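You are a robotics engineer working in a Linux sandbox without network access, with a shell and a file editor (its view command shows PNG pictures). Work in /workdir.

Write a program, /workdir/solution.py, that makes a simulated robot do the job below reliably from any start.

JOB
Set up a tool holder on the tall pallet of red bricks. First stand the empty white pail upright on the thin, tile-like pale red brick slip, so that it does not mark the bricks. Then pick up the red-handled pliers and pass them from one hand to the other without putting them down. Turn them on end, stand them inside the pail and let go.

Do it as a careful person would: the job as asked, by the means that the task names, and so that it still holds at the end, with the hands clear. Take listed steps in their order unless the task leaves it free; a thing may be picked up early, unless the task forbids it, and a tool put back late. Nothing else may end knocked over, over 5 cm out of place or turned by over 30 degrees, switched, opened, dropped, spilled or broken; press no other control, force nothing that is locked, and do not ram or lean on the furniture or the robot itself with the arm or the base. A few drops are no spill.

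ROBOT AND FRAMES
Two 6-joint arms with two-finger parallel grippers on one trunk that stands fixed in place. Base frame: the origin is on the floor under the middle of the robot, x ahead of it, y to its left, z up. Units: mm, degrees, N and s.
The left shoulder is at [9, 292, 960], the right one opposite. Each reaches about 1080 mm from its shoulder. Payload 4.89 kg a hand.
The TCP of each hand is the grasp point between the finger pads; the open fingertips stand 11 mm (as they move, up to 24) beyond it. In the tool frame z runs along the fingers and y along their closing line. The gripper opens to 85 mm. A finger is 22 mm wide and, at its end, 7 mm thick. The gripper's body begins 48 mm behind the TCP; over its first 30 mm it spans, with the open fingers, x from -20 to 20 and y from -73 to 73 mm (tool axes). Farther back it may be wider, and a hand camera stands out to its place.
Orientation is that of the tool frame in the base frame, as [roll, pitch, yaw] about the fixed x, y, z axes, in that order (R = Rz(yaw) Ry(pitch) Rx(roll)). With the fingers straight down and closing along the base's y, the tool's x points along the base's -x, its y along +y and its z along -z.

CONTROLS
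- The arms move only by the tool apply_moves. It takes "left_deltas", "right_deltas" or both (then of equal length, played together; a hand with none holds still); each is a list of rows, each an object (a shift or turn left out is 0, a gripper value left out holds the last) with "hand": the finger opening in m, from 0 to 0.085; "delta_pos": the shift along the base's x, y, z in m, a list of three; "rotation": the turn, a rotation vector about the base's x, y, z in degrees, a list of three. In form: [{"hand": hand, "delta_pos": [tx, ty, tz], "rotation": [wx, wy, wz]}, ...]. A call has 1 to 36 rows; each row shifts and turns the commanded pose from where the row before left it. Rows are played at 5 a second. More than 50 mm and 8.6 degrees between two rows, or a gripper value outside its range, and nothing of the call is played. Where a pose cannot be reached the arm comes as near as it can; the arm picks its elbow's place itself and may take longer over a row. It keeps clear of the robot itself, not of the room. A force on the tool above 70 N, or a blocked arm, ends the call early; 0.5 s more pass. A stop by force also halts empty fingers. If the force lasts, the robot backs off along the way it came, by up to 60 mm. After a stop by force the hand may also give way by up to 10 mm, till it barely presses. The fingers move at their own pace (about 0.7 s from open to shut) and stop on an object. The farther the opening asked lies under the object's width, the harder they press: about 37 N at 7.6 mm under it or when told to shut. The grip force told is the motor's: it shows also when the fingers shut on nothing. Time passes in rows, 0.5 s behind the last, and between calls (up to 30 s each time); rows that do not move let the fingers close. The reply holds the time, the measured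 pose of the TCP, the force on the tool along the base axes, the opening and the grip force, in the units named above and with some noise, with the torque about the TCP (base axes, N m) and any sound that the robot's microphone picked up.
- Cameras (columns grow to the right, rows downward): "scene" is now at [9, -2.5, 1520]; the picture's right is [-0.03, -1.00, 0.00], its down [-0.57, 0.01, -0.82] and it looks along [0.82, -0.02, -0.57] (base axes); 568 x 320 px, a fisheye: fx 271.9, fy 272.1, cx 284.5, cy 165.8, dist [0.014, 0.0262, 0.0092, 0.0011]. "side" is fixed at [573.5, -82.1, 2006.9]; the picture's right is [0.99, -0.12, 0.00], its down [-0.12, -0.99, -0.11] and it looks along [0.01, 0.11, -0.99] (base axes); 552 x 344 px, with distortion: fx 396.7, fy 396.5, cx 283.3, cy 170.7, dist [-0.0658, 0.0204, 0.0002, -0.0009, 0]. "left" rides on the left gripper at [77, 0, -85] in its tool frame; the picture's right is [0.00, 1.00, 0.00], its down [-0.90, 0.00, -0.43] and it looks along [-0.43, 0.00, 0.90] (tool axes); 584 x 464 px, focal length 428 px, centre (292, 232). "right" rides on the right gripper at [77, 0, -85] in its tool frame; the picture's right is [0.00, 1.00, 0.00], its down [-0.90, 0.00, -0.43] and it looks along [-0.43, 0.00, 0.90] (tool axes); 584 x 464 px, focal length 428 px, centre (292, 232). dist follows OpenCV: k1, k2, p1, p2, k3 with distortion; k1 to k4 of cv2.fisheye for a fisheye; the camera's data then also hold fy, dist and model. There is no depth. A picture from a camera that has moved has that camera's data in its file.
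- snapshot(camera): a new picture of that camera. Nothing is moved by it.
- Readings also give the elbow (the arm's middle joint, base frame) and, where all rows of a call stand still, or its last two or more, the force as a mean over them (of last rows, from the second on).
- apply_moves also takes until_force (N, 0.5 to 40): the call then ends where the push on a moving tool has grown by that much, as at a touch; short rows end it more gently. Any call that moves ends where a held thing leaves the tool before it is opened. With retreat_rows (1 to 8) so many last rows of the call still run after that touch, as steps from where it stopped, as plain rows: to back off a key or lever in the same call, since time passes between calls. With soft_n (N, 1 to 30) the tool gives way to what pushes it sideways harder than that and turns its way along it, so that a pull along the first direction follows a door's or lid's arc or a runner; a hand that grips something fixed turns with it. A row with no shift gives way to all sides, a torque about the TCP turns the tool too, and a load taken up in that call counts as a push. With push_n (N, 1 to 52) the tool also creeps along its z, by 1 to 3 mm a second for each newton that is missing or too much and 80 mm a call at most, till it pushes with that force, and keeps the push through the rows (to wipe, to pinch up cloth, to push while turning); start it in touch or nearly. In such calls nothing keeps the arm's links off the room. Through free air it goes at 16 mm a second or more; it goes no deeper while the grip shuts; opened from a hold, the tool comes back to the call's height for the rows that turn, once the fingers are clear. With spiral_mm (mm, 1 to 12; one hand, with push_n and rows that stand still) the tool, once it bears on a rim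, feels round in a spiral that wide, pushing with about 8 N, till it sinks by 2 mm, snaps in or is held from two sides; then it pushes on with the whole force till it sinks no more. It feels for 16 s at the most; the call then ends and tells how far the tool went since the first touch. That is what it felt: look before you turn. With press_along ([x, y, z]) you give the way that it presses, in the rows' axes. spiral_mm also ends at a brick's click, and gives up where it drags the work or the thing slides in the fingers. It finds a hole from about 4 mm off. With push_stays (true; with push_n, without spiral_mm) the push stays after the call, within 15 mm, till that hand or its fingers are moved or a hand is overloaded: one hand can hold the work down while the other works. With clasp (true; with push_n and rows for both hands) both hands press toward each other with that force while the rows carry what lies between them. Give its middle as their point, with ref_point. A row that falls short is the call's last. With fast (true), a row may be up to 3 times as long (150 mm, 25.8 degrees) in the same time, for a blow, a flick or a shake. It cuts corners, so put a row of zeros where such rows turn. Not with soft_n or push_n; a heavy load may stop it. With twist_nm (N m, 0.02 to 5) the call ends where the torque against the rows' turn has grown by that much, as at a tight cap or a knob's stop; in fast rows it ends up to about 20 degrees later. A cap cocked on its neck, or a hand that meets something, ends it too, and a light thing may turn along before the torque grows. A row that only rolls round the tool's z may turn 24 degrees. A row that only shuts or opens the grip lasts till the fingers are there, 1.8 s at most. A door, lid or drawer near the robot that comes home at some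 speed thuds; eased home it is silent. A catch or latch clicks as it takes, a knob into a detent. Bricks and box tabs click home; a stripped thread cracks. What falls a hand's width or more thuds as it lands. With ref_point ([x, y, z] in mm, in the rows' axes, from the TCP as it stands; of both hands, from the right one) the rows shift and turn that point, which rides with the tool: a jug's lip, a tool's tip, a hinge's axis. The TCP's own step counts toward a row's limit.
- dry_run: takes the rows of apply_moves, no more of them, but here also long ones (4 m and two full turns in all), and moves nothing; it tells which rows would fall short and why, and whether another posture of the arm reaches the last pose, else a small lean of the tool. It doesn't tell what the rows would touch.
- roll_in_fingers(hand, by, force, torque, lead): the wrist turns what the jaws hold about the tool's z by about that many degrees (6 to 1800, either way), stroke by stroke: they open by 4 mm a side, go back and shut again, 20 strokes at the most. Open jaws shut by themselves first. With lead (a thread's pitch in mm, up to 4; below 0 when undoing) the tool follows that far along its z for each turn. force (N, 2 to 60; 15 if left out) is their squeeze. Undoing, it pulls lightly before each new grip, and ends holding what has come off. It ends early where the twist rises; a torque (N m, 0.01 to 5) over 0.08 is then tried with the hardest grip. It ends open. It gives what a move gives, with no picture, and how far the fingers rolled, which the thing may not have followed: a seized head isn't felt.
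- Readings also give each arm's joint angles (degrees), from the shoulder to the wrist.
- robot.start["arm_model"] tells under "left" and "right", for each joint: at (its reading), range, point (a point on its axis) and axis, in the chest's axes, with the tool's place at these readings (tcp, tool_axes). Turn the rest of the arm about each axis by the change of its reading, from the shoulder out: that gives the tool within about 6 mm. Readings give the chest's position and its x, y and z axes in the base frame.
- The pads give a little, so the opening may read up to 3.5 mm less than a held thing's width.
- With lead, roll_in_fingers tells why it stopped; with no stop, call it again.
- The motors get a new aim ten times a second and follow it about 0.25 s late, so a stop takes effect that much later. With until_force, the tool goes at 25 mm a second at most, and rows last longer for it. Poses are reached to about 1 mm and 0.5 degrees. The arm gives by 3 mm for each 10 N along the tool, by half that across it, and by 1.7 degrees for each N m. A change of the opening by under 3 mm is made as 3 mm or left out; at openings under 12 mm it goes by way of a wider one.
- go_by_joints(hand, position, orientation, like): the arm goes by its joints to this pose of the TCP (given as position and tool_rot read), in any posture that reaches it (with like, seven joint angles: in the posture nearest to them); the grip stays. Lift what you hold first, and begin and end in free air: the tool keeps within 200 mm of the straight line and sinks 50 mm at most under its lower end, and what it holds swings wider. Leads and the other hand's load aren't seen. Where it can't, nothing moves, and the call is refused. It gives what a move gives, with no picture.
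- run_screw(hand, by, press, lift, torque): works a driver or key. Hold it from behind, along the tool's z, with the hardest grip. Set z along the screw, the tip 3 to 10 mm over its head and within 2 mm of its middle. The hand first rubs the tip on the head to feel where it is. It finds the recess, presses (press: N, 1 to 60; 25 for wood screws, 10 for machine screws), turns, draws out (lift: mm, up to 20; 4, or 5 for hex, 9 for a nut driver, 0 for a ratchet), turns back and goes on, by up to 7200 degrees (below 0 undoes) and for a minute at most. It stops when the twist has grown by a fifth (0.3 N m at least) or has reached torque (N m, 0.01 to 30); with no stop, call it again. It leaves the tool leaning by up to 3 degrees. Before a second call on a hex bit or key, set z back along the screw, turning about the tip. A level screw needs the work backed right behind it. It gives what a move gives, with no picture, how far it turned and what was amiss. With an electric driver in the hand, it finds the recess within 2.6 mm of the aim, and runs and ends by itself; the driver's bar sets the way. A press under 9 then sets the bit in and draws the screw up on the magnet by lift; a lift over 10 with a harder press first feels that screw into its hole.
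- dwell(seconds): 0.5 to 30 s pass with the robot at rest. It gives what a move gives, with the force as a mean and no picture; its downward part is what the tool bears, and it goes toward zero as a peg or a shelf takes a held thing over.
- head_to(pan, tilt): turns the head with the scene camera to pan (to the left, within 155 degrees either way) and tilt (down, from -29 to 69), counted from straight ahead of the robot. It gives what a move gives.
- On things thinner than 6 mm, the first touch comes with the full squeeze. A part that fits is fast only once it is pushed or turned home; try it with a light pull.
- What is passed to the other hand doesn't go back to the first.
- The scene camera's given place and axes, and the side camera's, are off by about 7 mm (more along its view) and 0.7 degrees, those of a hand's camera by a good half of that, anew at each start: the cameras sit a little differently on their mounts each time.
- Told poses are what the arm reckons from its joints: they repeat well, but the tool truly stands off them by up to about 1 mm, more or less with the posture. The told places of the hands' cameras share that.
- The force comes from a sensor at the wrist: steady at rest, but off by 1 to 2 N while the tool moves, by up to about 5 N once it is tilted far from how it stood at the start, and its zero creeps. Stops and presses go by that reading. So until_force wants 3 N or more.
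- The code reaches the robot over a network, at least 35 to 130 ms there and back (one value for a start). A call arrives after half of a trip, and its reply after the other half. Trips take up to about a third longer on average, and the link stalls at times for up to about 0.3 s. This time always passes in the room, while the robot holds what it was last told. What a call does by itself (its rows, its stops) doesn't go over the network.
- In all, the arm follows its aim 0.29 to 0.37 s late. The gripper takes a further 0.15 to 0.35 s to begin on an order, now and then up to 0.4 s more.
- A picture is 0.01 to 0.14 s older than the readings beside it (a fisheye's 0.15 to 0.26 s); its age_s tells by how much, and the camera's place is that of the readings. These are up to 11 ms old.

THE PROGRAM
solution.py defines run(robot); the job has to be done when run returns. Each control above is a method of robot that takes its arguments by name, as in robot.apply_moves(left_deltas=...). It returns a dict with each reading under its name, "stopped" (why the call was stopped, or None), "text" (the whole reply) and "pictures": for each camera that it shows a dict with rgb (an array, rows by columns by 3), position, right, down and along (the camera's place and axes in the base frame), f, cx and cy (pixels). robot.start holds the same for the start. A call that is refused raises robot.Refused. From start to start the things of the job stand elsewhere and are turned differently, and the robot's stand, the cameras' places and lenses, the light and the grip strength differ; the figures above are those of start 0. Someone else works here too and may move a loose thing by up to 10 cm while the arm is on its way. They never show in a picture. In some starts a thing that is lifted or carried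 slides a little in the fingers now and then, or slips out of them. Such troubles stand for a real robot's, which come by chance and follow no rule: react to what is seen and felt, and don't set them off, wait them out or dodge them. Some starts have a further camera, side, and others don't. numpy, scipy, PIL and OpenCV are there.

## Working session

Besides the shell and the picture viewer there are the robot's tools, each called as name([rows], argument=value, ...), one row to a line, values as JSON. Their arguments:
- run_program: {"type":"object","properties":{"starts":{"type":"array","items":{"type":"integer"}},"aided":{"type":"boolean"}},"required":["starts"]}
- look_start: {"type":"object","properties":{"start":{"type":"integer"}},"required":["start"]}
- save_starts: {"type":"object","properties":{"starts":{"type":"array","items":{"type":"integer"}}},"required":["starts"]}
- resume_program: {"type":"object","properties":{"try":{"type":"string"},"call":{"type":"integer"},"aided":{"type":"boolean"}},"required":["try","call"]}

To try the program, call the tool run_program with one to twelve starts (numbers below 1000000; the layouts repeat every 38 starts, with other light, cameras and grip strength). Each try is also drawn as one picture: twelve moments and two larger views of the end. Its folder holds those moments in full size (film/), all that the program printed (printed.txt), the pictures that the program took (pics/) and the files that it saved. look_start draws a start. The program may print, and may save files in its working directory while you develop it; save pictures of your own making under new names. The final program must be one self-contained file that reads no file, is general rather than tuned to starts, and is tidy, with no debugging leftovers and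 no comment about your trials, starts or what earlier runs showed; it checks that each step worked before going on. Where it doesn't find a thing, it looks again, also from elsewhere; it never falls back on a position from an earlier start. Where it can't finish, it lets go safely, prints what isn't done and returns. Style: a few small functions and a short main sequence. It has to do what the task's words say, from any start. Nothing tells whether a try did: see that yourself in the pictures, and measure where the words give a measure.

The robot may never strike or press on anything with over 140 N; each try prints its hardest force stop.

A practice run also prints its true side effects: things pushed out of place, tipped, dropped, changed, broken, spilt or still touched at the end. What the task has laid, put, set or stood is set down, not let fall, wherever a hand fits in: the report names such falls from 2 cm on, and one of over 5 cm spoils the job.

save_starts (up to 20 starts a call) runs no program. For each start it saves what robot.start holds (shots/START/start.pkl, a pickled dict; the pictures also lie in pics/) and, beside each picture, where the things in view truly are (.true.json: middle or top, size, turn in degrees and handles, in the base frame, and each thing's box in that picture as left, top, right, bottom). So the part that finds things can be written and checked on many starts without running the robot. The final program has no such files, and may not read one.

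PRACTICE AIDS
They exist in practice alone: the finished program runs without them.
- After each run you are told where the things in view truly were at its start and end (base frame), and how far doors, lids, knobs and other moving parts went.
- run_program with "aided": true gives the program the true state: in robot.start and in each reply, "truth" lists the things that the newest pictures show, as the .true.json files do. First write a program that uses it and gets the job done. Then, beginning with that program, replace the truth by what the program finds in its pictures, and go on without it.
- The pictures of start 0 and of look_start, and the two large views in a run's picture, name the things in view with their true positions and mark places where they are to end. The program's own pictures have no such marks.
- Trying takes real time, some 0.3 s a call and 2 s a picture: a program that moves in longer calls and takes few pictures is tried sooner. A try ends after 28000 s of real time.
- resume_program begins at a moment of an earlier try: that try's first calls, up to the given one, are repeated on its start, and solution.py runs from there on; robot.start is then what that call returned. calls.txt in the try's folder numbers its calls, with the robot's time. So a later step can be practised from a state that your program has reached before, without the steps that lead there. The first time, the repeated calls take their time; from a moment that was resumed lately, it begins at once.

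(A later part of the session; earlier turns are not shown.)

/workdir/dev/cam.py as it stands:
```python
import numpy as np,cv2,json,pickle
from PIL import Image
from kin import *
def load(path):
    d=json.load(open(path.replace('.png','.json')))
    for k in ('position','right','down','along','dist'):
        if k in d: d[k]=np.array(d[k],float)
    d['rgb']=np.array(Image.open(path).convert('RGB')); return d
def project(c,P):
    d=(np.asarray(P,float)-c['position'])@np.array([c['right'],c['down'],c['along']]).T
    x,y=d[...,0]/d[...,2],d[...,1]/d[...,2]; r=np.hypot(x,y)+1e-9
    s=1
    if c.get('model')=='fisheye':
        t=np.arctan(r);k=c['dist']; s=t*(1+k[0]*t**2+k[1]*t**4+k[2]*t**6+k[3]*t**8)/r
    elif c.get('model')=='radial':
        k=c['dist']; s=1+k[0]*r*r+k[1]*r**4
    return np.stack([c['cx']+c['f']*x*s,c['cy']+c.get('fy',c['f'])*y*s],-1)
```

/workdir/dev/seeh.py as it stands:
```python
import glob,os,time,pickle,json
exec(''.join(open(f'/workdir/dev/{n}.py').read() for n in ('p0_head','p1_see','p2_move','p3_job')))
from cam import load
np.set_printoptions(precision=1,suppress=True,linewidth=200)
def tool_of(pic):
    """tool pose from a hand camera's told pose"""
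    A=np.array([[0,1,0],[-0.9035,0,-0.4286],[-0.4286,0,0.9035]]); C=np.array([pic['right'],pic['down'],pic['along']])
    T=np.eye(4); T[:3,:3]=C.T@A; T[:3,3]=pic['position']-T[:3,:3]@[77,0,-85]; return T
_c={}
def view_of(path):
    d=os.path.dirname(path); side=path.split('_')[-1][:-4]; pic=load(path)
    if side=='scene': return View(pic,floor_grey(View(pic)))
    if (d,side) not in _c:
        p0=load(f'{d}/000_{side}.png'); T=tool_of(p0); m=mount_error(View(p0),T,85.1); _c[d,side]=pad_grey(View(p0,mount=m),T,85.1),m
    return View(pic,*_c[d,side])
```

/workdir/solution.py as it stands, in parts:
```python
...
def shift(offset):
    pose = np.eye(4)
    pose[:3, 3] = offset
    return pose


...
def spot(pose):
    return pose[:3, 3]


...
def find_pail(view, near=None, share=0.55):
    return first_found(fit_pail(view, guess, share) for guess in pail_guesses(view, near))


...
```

View /workdir/runs/014_start7365/film.png

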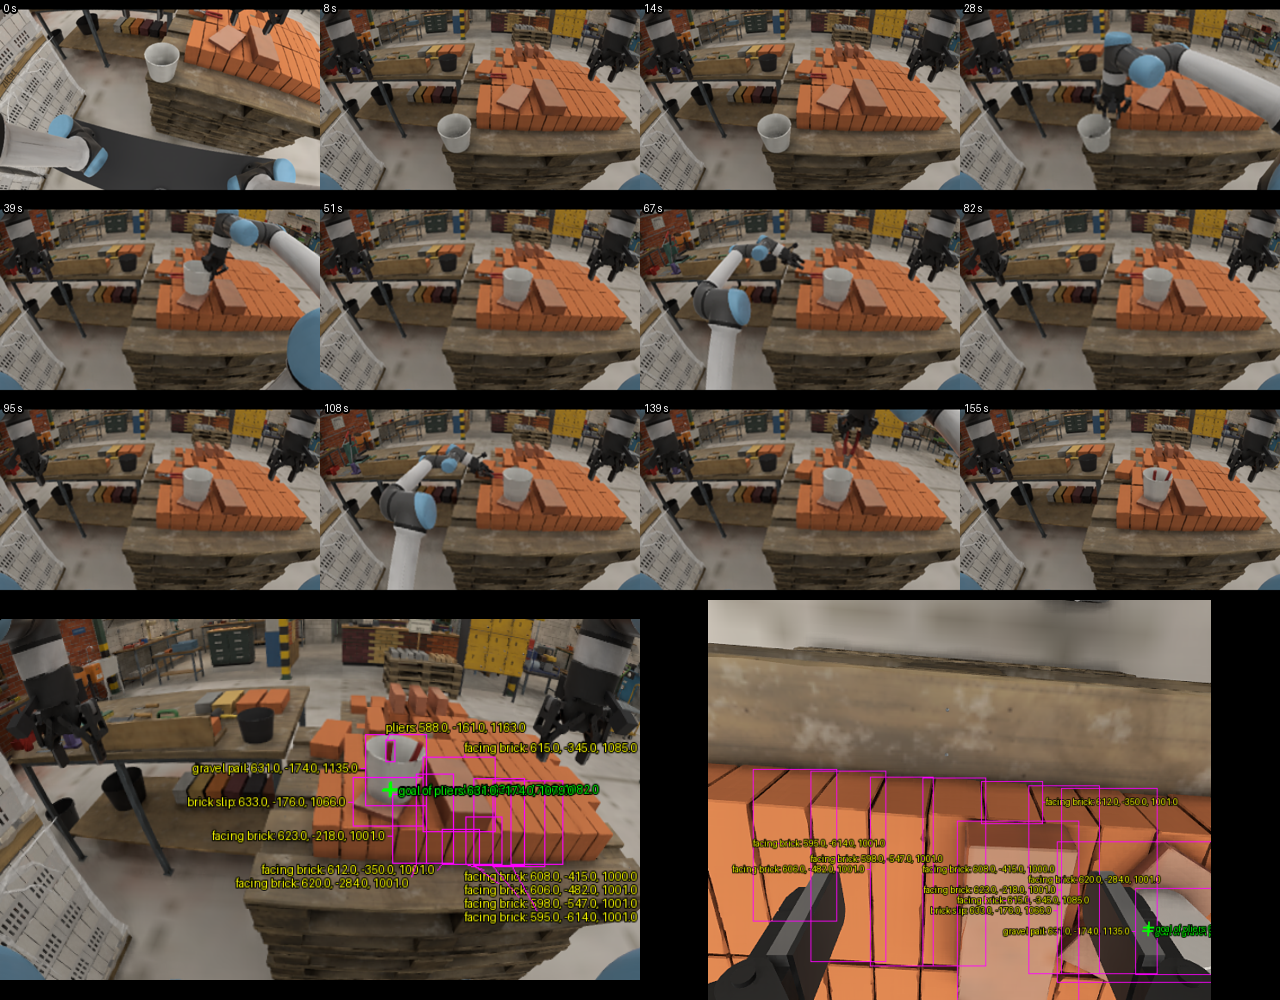

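```bash
cd /workdir/dev && ls ../runs/014_start7365/film | tr '\n' ' '; python3 - <<'E'
import glob
from PIL import Image, ImageDraw
ds=sorted(glob.glob('/workdir/runs/01[34]_start*'))
W,H=284,190
M=Image.new('RGB',(W*6,H*4))
for i,d in enumerate(ds):
    f=[x for x in sorted(glob.glob(d+'/film/*')) if x.endswith(('.png','.jpg'))][-1]
    im=Image.open(f).convert('RGB'); w,h=im.size
    im=im.crop((int(w*.36),int(h*.18),int(w*.76),int(h*.66))).resize((W,H),Image.LANCZOS)
    ImageDraw.Draw(im).text((2,2),d[-4:],fill=(0,255,0)); M.paste(im,(i%6*W,i//6*H))
M.save('/tmp/ends.png'); print(f)
E
```

```text
00_0s.png 01_8s.png 02_14s.png 03_28s.png 04_39s.png 05_51s.png 06_67s.png 07_82s.png 08_95s.png 09_108s.png 10_139s.png 11_155s.png /workdir/runs/014_start7443/film/11_121s.png
```

View /tmp/ends.png

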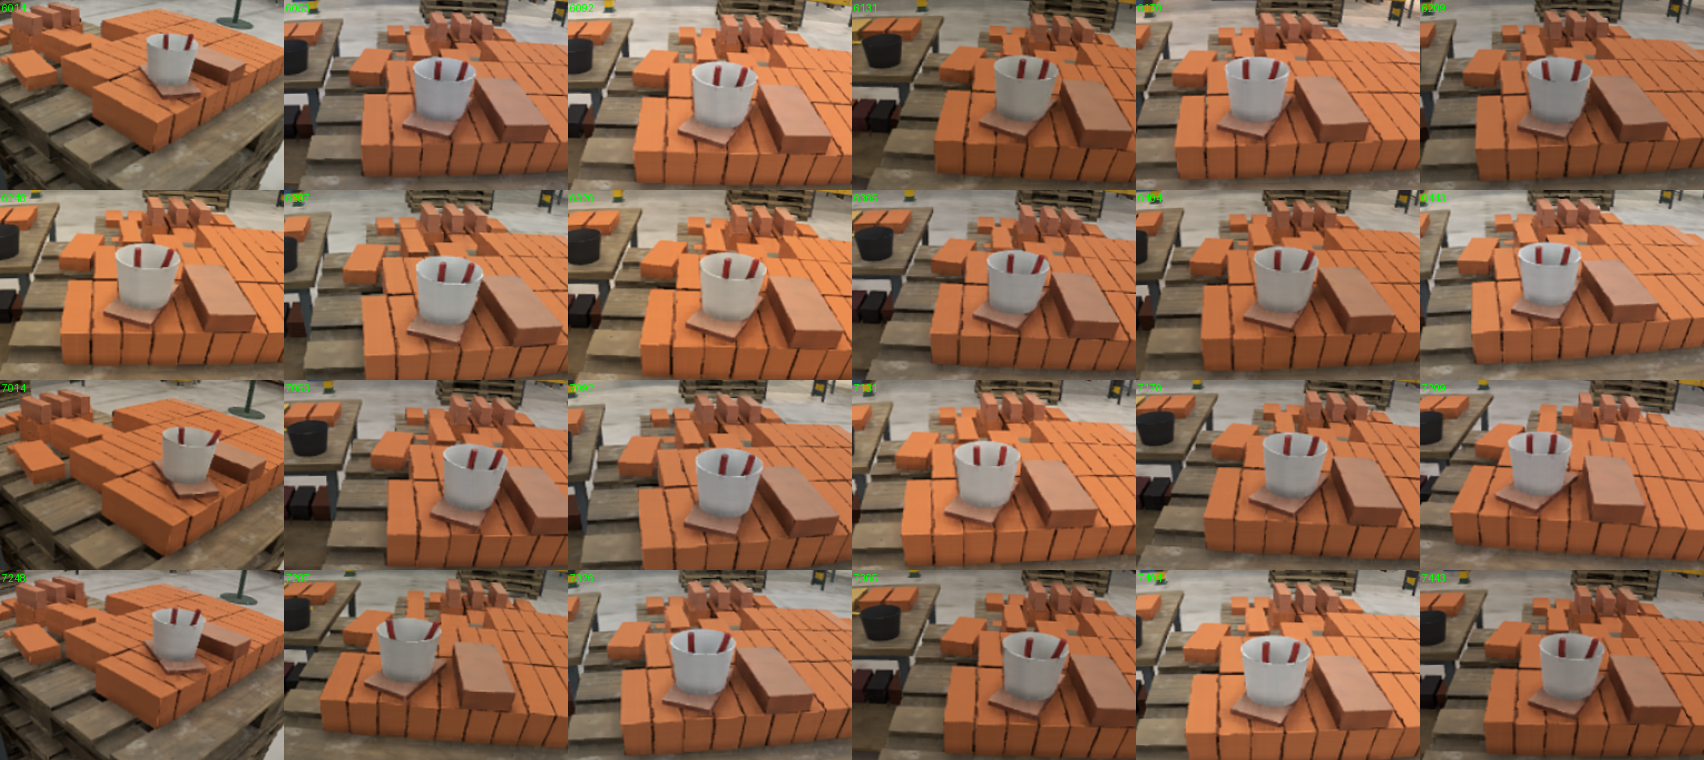

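```bash
cd /workdir/dev && python3 - <<'E'
from seeh import *
D='/workdir/runs/014_start7326/pics/'
for p in sorted(glob.glob(D+'0[1-3]*_[lr]*.png')):
    q=find_pail(view_of(p),shift([435,190,1065]),0.45); print(os.path.basename(p),None if q is None else spot(q))
import random
random.seed(5)
print([38*random.randrange(300,26000)+l for l in (34,35,36,37,8,10,15,22,28,0,2,5)])
E
cmp ../solution.py final_v3.py && echo same
```

```text
014_left.png [ 435.1  188.1 1064. ]
020_right.png [ 433.7  190.6 1064.7]
029_left.png [ 458.5  142.4 1064.6]
034_right.png [ 457.1  142.1 1064.3]
[787052, 329495, 935064, 457861, 871120, 932682, 823285, 671406, 47528, 591166, 977590, 321485]
same
```

run_program(starts=[787052,329495,935064,457861,871120,932682,823285,671406,47528,591166,977590,321485])

```text
start 787052: the program ran to its end; ended at 115 s after 67 calls; force stops 0; side effects: none; picture: runs/015_start787052/film.png
truly, at the start (base frame, mm): gravel pail middle [424.0, -35.0, 1005.0], turned 63.0 degrees; brick slip middle [630.0, -162.0, 1066.0], turned 151.0 degrees; pliers middle [849.0, -48.0, 1065.0], turned 90.0 degrees; gravel pail top [424.0, -35.0, 949.0], turned 63.0 degrees; facing brick middle [624.0, -332.0, 1085.0], turned -179.0 degrees; facing brick middle [624.0, -271.0, 1001.0], turned 180.0 degrees; facing brick middle [623.0, -205.0, 1001.0], turned 180.0 degrees; facing brick middle [621.0, -338.0, 1001.0], turned 179.0 degrees; facing brick middle [626.0, -139.0, 1001.0], turned 179.0 degrees; facing brick middle [621.0, -403.0, 1000.0], turned 179.0 degrees; facing brick middle [623.0, -73.0, 1000.0], turned 180.0 degrees; facing brick middle [624.0, -469.0, 1001.0], turned 179.0 degrees; facing brick middle [627.0,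 -7.0, 1000.0], turned 180.0 degrees
truly, at the end (base frame, mm): gravel pail middle [632.0, -161.0, 1135.0], turned 77.0 degrees; brick slip middle [630.0, -162.0, 1066.0], turned 151.0 degrees; pliers middle [587.0, -151.0, 1163.0], turned -4.0 degrees; gravel pail top [632.0, -161.0, 1079.0], turned 77.0 degrees; facing brick middle [624.0, -332.0, 1085.0], turned -179.0 degrees; facing brick middle [621.0, -403.0, 1000.0], turned 179.0 degrees; facing brick middle [621.0, -338.0, 1001.0], turned 179.0 degrees; facing brick middle [624.0, -469.0, 1001.0], turned 179.0 degrees; facing brick middle [620.0, -535.0, 1001.0], turned 179.0 degrees; facing brick middle [624.0, -271.0, 1001.0], turned 180.0 degrees
The pliers stand in the pail on the slip.

start 329495: the program ran to its end; ended at 126 s after 68 calls; force stops 0; side effects: none; picture: runs/015_start329495/film.png
truly, at the start (base frame, mm): gravel pail middle [449.0, 72.0, 1005.0], turned 177.0 degrees; brick slip middle [647.0, -102.0, 1066.0], turned 148.0 degrees; pliers middle [873.0, -3.0, 1065.0], turned 86.0 degrees; gravel pail top [449.0, 72.0, 949.0], turned 177.0 degrees; facing brick middle [630.0, -272.0, 1085.0], turned 177.0 degrees; facing brick middle [637.0, -145.0, 1001.0], turned 176.0 degrees; facing brick middle [645.0, -79.0, 1001.0], turned 175.0 degrees; facing brick middle [634.0, -211.0, 1001.0], turned 176.0 degrees; facing brick middle [646.0, -13.0, 1000.0], turned 176.0 degrees; facing brick middle [626.0, -277.0, 1001.0], turned 175.0 degrees
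truly, at the end (base frame, mm): gravel pail middle [647.0, -101.0, 1135.0], turned 135.0 degrees; brick slip middle [647.0, -102.0, 1066.0], turned 148.0 degrees; pliers middle [603.0, -88.0, 1163.0], turned -13.0 degrees; gravel pail top [647.0, -101.0, 1079.0], turned 135.0 degrees; facing brick middle [630.0, -272.0, 1085.0], turned 177.0 degrees; facing brick middle [620.0, -408.0, 1001.0], turned 175.0 degrees; facing brick middle [612.0, -473.0, 1001.0], turned 176.0 degrees; facing brick middle [622.0, -342.0, 1000.0], turned 176.0 degrees; facing brick middle [609.0, -540.0, 1001.0], turned 175.0 degrees; facing brick middle [626.0, -277.0, 1001.0], turned 175.0 degrees; facing brick middle [603.0, -605.0, 1001.0], turned 176.0 degrees
The pliers stand in the pail on the slip.

start 935064: the program ran to its end; ended at 133 s after 67 calls; force stops 0; side effects: none; picture: runs/015_start935064/film.png
truly, at the start (base frame, mm): gravel pail middle [549.0, 183.0, 1005.0], turned 68.0 degrees; brick slip middle [735.0, -112.0, 1066.0], turned 147.0 degrees; pliers middle [962.0, -14.0, 1065.0], turned 85.0 degrees; gravel pail top [549.0, 183.0, 949.0], turned 68.0 degrees; facing brick middle [716.0, -281.0, 1085.0], turned 177.0 degrees
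truly, at the end (base frame, mm): gravel pail middle [735.0, -110.0, 1135.0], turned 23.0 degrees; brick slip middle [735.0, -112.0, 1066.0], turned 147.0 degrees; pliers middle [697.0, -135.0, 1162.0], turned 21.0 degrees; gravel pail top [735.0, -110.0, 1079.0], turned 23.0 degrees; facing brick middle [716.0, -281.0, 1085.0], turned 177.0 degrees
The pliers stand in the pail on the slip.

start 457861: the program ran to its end; ended at 122 s after 66 calls; force stops 0; side effects: none; picture: runs/015_start457861/film.png
truly, at the start (base frame, mm): gravel pail middle [501.0, 42.0, 1005.0], turned 122.0 degrees; brick slip middle [700.0, -34.0, 1066.0], turned 148.0 degrees; pliers middle [924.0, 68.0, 1065.0], turned 87.0 degrees; gravel pail top [501.0, 42.0, 949.0], turned 122.0 degrees; facing brick middle [685.0, -203.0, 1085.0], turned 178.0 degrees; facing brick middle [705.0, 121.0, 1000.0], turned 177.0 degrees; facing brick middle [697.0, 55.0, 1000.0], turned 177.0 degrees
truly, at the end (base frame, mm): gravel pail middle [698.0, -35.0, 1135.0], turned 133.0 degrees; brick slip middle [700.0, -34.0, 1066.0], turned 148.0 degrees; pliers middle [655.0, -23.0, 1163.0], turned -10.0 degrees; gravel pail top [698.0, -35.0, 1079.0], turned 133.0 degrees; facing brick middle [685.0, -203.0, 1085.0], turned 178.0 degrees; facing brick middle [670.0, -405.0, 1001.0], turned 176.0 degrees; facing brick middle [668.0, -472.0, 1001.0], turned 176.0 degrees; facing brick middle [677.0, -340.0, 1001.0], turned 176.0 degrees
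The pliers stand in the pail on the slip.

start 871120: the program ran to its end; ended at 122 s after 68 calls; force stops 0; side effects: none; picture: runs/015_start871120/film.png
truly, at the start (base frame, mm): gravel pail middle [660.0, 105.0, 1005.0], turned 158.0 degrees; brick slip middle [671.0, -201.0, 1066.0], turned 148.0 degrees; pliers middle [895.0, -100.0, 1065.0], turned 86.0 degrees; gravel pail top [660.0, 105.0, 949.0], turned 158.0 degrees; facing brick middle [654.0, -371.0, 1085.0], turned 178.0 degrees; facing brick middle [660.0, -244.0, 1001.0], turned 176.0 degrees; facing brick middle [668.0, -178.0, 1001.0], turned 176.0 degrees; facing brick middle [669.0, -112.0, 1000.0], turned 176.0 degrees
truly, at the end (base frame, mm): gravel pail middle [669.0, -201.0, 1135.0], turned 112.0 degrees; brick slip middle [671.0, -201.0, 1066.0], turned 148.0 degrees; pliers middle [630.0, -180.0, 1162.0], turned -44.0 degrees; gravel pail top [669.0, -202.0, 1079.0], turned 112.0 degrees; facing brick middle [654.0, -371.0, 1085.0], turned 178.0 degrees; facing brick middle [647.0, -441.0, 1000.0], turned 176.0 degrees; facing brick middle [651.0, -376.0, 1001.0], turned 176.0 degrees; facing brick middle [646.0, -507.0, 1001.0], turned 176.0 degrees; facing brick middle [658.0, -310.0, 1001.0], turned 176.0 degrees
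The pliers stand in the pail on the slip.

start 932682: the program ran to its end; ended at 129 s after 67 calls; force stops 0; side effects: none; picture: runs/015_start932682/film.png
truly, at the start (base frame, mm): gravel pail middle [610.0, 27.0, 1005.0], turned 63.0 degrees; brick slip middle [838.0, -182.0, 1066.0], turned -166.0 degrees; pliers middle [923.0, 49.0, 1065.0], turned 132.0 degrees; gravel pail top [610.0, 27.0, 949.0], turned 63.0 degrees; facing brick middle [731.0, -69.0, 1000.0], turned -138.0 degrees
truly, at the end (base frame, mm): gravel pail middle [836.0, -180.0, 1135.0], turned 79.0 degrees; brick slip middle [838.0, -182.0, 1066.0], turned -166.0 degrees; pliers middle [791.0, -168.0, 1163.0], turned -11.0 degrees; gravel pail top [836.0, -180.0, 1079.0], turned 79.0 degrees
The pliers stand in the pail on the slip.

start 823285: the program ran to its end; ended at 124 s after 68 calls; force stops 0; side effects: none; picture: runs/015_start823285/film.png
truly, at the start (base frame, mm): gravel pail middle [440.0, 118.0, 1005.0], turned 89.0 degrees; brick slip middle [674.0, -80.0, 1066.0], turned 157.0 degrees; pliers middle [880.0, 55.0, 1065.0], turned 95.0 degrees; gravel pail top [440.0, 118.0, 949.0], turned 89.0 degrees; facing brick middle [684.0, -249.0, 1085.0], turned -173.0 degrees; facing brick middle [655.0, 75.0, 1000.0], turned -175.0 degrees; facing brick middle [670.0, -123.0, 1001.0], turned -175.0 degrees; facing brick middle [678.0, -188.0, 1001.0], turned -175.0 degrees; facing brick middle [667.0, -57.0, 1001.0], turned -175.0 degrees
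truly, at the end (base frame, mm): gravel pail middle [673.0, -79.0, 1135.0], turned 44.0 degrees; brick slip middle [674.0, -80.0, 1066.0], turned 157.0 degrees; pliers middle [628.0, -69.0, 1163.0], turned -8.0 degrees; gravel pail top [673.0, -80.0, 1079.0], turned 44.0 degrees; facing brick middle [684.0, -249.0, 1085.0], turned -173.0 degrees
The pliers stand in the pail on the slip.

start 671406: the program ran to its end; ended at 130 s after 67 calls; force stops 0; side effects: none; picture: runs/015_start671406/film.png
truly, at the start (base frame, mm): gravel pail middle [587.0, 9.0, 1005.0], turned 177.0 degrees; brick slip middle [764.0, -233.0, 1066.0], turned -170.0 degrees; pliers middle [863.0, -7.0, 1065.0], turned 128.0 degrees; gravel pail top [587.0, 9.0, 949.0], turned 177.0 degrees
truly, at the end (base frame, mm): gravel pail middle [762.0, -235.0, 1135.0], turned 143.0 degrees; brick slip middle [764.0, -233.0, 1066.0], turned -170.0 degrees; pliers middle [716.0, -226.0, 1164.0], turned -3.0 degrees; gravel pail top [762.0, -235.0, 1079.0], turned 143.0 degrees
The pliers stand in the pail on the slip.

start 47528: the program ran to its end; ended at 130 s after 67 calls; force stops 0; side effects: none; picture: runs/015_start47528/film.png
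truly, at the start (base frame, mm): gravel pail middle [649.0, 7.0, 1005.0], turned -35.0 degrees; brick slip middle [825.0, -204.0, 1066.0], turned -168.0 degrees; pliers middle [916.0, 26.0, 1065.0], turned 130.0 degrees; gravel pail top [649.0, 7.0, 949.0], turned -35.0 degrees; facing brick middle [721.0, -88.0, 1000.0], turned -139.0 degrees
truly, at the end (base frame, mm): gravel pail middle [825.0, -206.0, 1135.0], turned -38.0 degrees; brick slip middle [825.0, -204.0, 1066.0], turned -168.0 degrees; pliers middle [780.0, -196.0, 1163.0], turned -8.0 degrees; gravel pail top [825.0, -206.0, 1079.0], turned -38.0 degrees
The pliers stand in the pail on the slip.

start 591166: the program ran to its end; ended at 119 s after 67 calls; force stops 0; side effects: none; picture: runs/015_start591166/film.png
truly, at the start (base frame, mm): gravel pail middle [436.0, 104.0, 1005.0], turned 176.0 degrees; brick slip middle [655.0, -113.0, 1066.0], turned 153.0 degrees; pliers middle [871.0, 6.0, 1065.0], turned 91.0 degrees; gravel pail top [436.0, 104.0, 949.0], turned 176.0 degrees; facing brick middle [653.0, -283.0, 1085.0], turned -177.0 degrees; facing brick middle [649.0, -156.0, 1001.0], turned -179.0 degrees; facing brick middle [652.0, -222.0, 1001.0], turned -179.0 degrees; facing brick middle [651.0, -90.0, 1001.0], turned -179.0 degrees; facing brick middle [648.0, 42.0, 1000.0], turned -179.0 degrees; facing brick middle [646.0, -24.0, 1000.0], turned -179.0 degrees; facing brick middle [650.0, -288.0, 1001.0], turned -179.0 degrees; facing brick middle [652.0, -354.0, 1000.0], turned -179.0 degrees
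truly, at the end (base frame, mm): gravel pail middle [653.0, -113.0, 1135.0], turned 132.0 degrees; brick slip middle [655.0, -113.0, 1066.0], turned 153.0 degrees; pliers middle [610.0, -100.0, 1163.0], turned -10.0 degrees; gravel pail top [653.0, -113.0, 1079.0], turned 132.0 degrees; facing brick middle [653.0, -283.0, 1085.0], turned -177.0 degrees; facing brick middle [652.0, -354.0, 1000.0], turned -179.0 degrees; facing brick middle [656.0, -420.0, 1001.0], turned -179.0 degrees; facing brick middle [654.0, -486.0, 1001.0], turned -179.0 degrees; facing brick middle [650.0, -288.0, 1001.0], turned -179.0 degrees
The pliers stand in the pail on the slip.

start 977590: the program ran to its end; ended at 127 s after 68 calls; force stops 0; side effects: none; picture: runs/015_start977590/film.png
truly, at the start (base frame, mm): gravel pail middle [664.0, 68.0, 1005.0], turned 110.0 degrees; brick slip middle [638.0, -228.0, 1066.0], turned 147.0 degrees; pliers middle [865.0, -132.0, 1065.0], turned 85.0 degrees; gravel pail top [664.0, 68.0, 949.0], turned 110.0 degrees; facing brick middle [638.0, -138.0, 1000.0], turned 175.0 degrees; facing brick middle [636.0, -204.0, 1001.0], turned 175.0 degrees; facing brick middle [627.0, -270.0, 1001.0], turned 175.0 degrees; facing brick middle [648.0, -72.0, 1000.0], turned 175.0 degrees; facing brick middle [618.0, -396.0, 1085.0], turned 177.0 degrees; facing brick middle [623.0, -335.0, 1001.0], turned 175.0 degrees
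truly, at the end (base frame, mm): gravel pail middle [638.0, -223.0, 1135.0], turned 67.0 degrees; brick slip middle [638.0, -228.0, 1066.0], turned 147.0 degrees; pliers middle [595.0, -212.0, 1163.0], turned -19.0 degrees; gravel pail top [638.0, -223.0, 1079.0], turned 67.0 degrees; facing brick middle [618.0, -396.0, 1085.0], turned 177.0 degrees; facing brick middle [615.0, -402.0, 1001.0], turned 175.0 degrees; facing brick middle [609.0, -466.0, 1000.0], turned 175.0 degrees; facing brick middle [623.0, -335.0, 1001.0], turned 175.0 degrees; facing brick middle [607.0, -533.0, 1001.0], turned 175.0 degrees; facing brick middle [627.0, -270.0, 1001.0], turned 175.0 degrees; facing brick middle [597.0, -598.0, 1001.0], turned 175.0 degrees
The pliers stand in the pail on the slip.

start 321485: the program ran to its end; ended at 130 s after 68 calls; force stops 0; side effects: none; picture: runs/015_start321485/film.png
truly, at the start (base frame, mm): gravel pail middle [519.0, 141.0, 1005.0], turned -91.0 degrees; brick slip middle [664.0, -161.0, 1066.0], turned 146.0 degrees; pliers middle [892.0, -68.0, 1065.0], turned 84.0 degrees; gravel pail top [519.0, 141.0, 949.0], turned -91.0 degrees; facing brick middle [641.0, -329.0, 1085.0], turned 176.0 degrees; facing brick middle [662.0, -137.0, 1001.0], turned 174.0 degrees; facing brick middle [652.0, -203.0, 1001.0], turned 174.0 degrees; facing brick middle [665.0, -71.0, 1000.0], turned 174.0 degrees; facing brick middle [647.0, -268.0, 1001.0], turned 174.0 degrees; facing brick middle [675.0, -6.0, 1000.0], turned 174.0 degrees; facing brick middle [637.0, -334.0, 1001.0], turned 174.0 degrees
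truly, at the end (base frame, mm): gravel pail middle [664.0, -158.0, 1135.0], turned -131.0 degrees; brick slip middle [664.0, -161.0, 1066.0], turned 146.0 degrees; pliers middle [621.0, -147.0, 1162.0], turned -26.0 degrees; gravel pail top [664.0, -158.0, 1079.0], turned -131.0 degrees; facing brick middle [641.0, -329.0, 1085.0], turned 176.0 degrees; facing brick middle [631.0, -399.0, 1000.0], turned 174.0 degrees; facing brick middle [627.0, -466.0, 1001.0], turned 174.0 degrees; facing brick middle [637.0, -334.0, 1001.0], turned 174.0 degrees; facing brick middle [617.0, -530.0, 1001.0], turned 174.0 degrees; facing brick middle [647.0, -268.0, 1001.0], turned 174.0 degrees; facing brick middle [613.0, -597.0, 1001.0], turned 174.0 degrees
The pliers stand in the pail on the slip.
```

```bash
cd /workdir/dev && python3 - <<'E'
import glob
from PIL import Image, ImageDraw
ds=sorted(glob.glob('/workdir/runs/015_start*'))
W,H=284,190
M=Image.new('RGB',(W*4,H*3))
for i,d in enumerate(ds):
    f=sorted(glob.glob(d+'/film/*.png'))[-1]
    im=Image.open(f).convert('RGB'); w,h=im.size
    im=im.crop((int(w*.36),int(h*.18),int(w*.76),int(h*.66))).resize((W,H),Image.LANCZOS)
    ImageDraw.Draw(im).text((2,2),d.split('start')[-1],fill=(0,255,0)); M.paste(im,(i%4*W,i//4*H))
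M.save('/tmp/ends.png')
E
cmp ../solution.py final_v3.py && echo same; grep -h Trouble ../runs/01[345]_*/printed.txt | sort | uniq -c; grep -n -E "open\(|truth|pickle|import " ../solution.py
```

```text
same
      2 Trouble: stopped in row 3 (left hand): the held thing left the tool.
      2 Trouble: the fingers met something at the pail.
7:from itertools import product
9:import cv2
10:import numpy as np
11:from numpy.linalg import inv, norm
12:from scipy import ndimage
13:from scipy.optimize import least_squares, minimize
14:from scipy.spatial.transform import Rotation
```

View /tmp/ends.png

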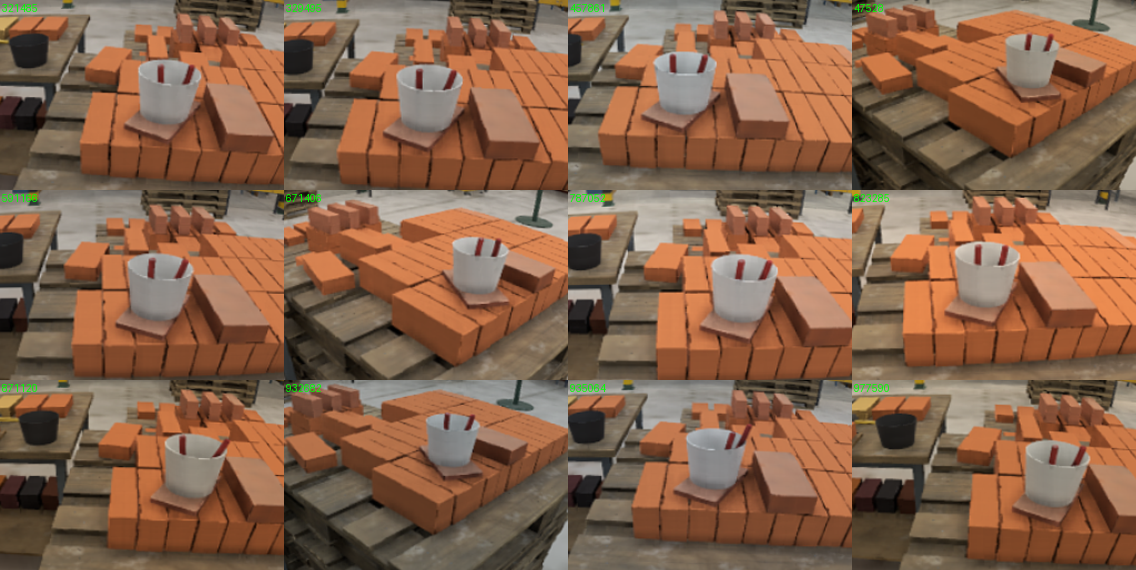

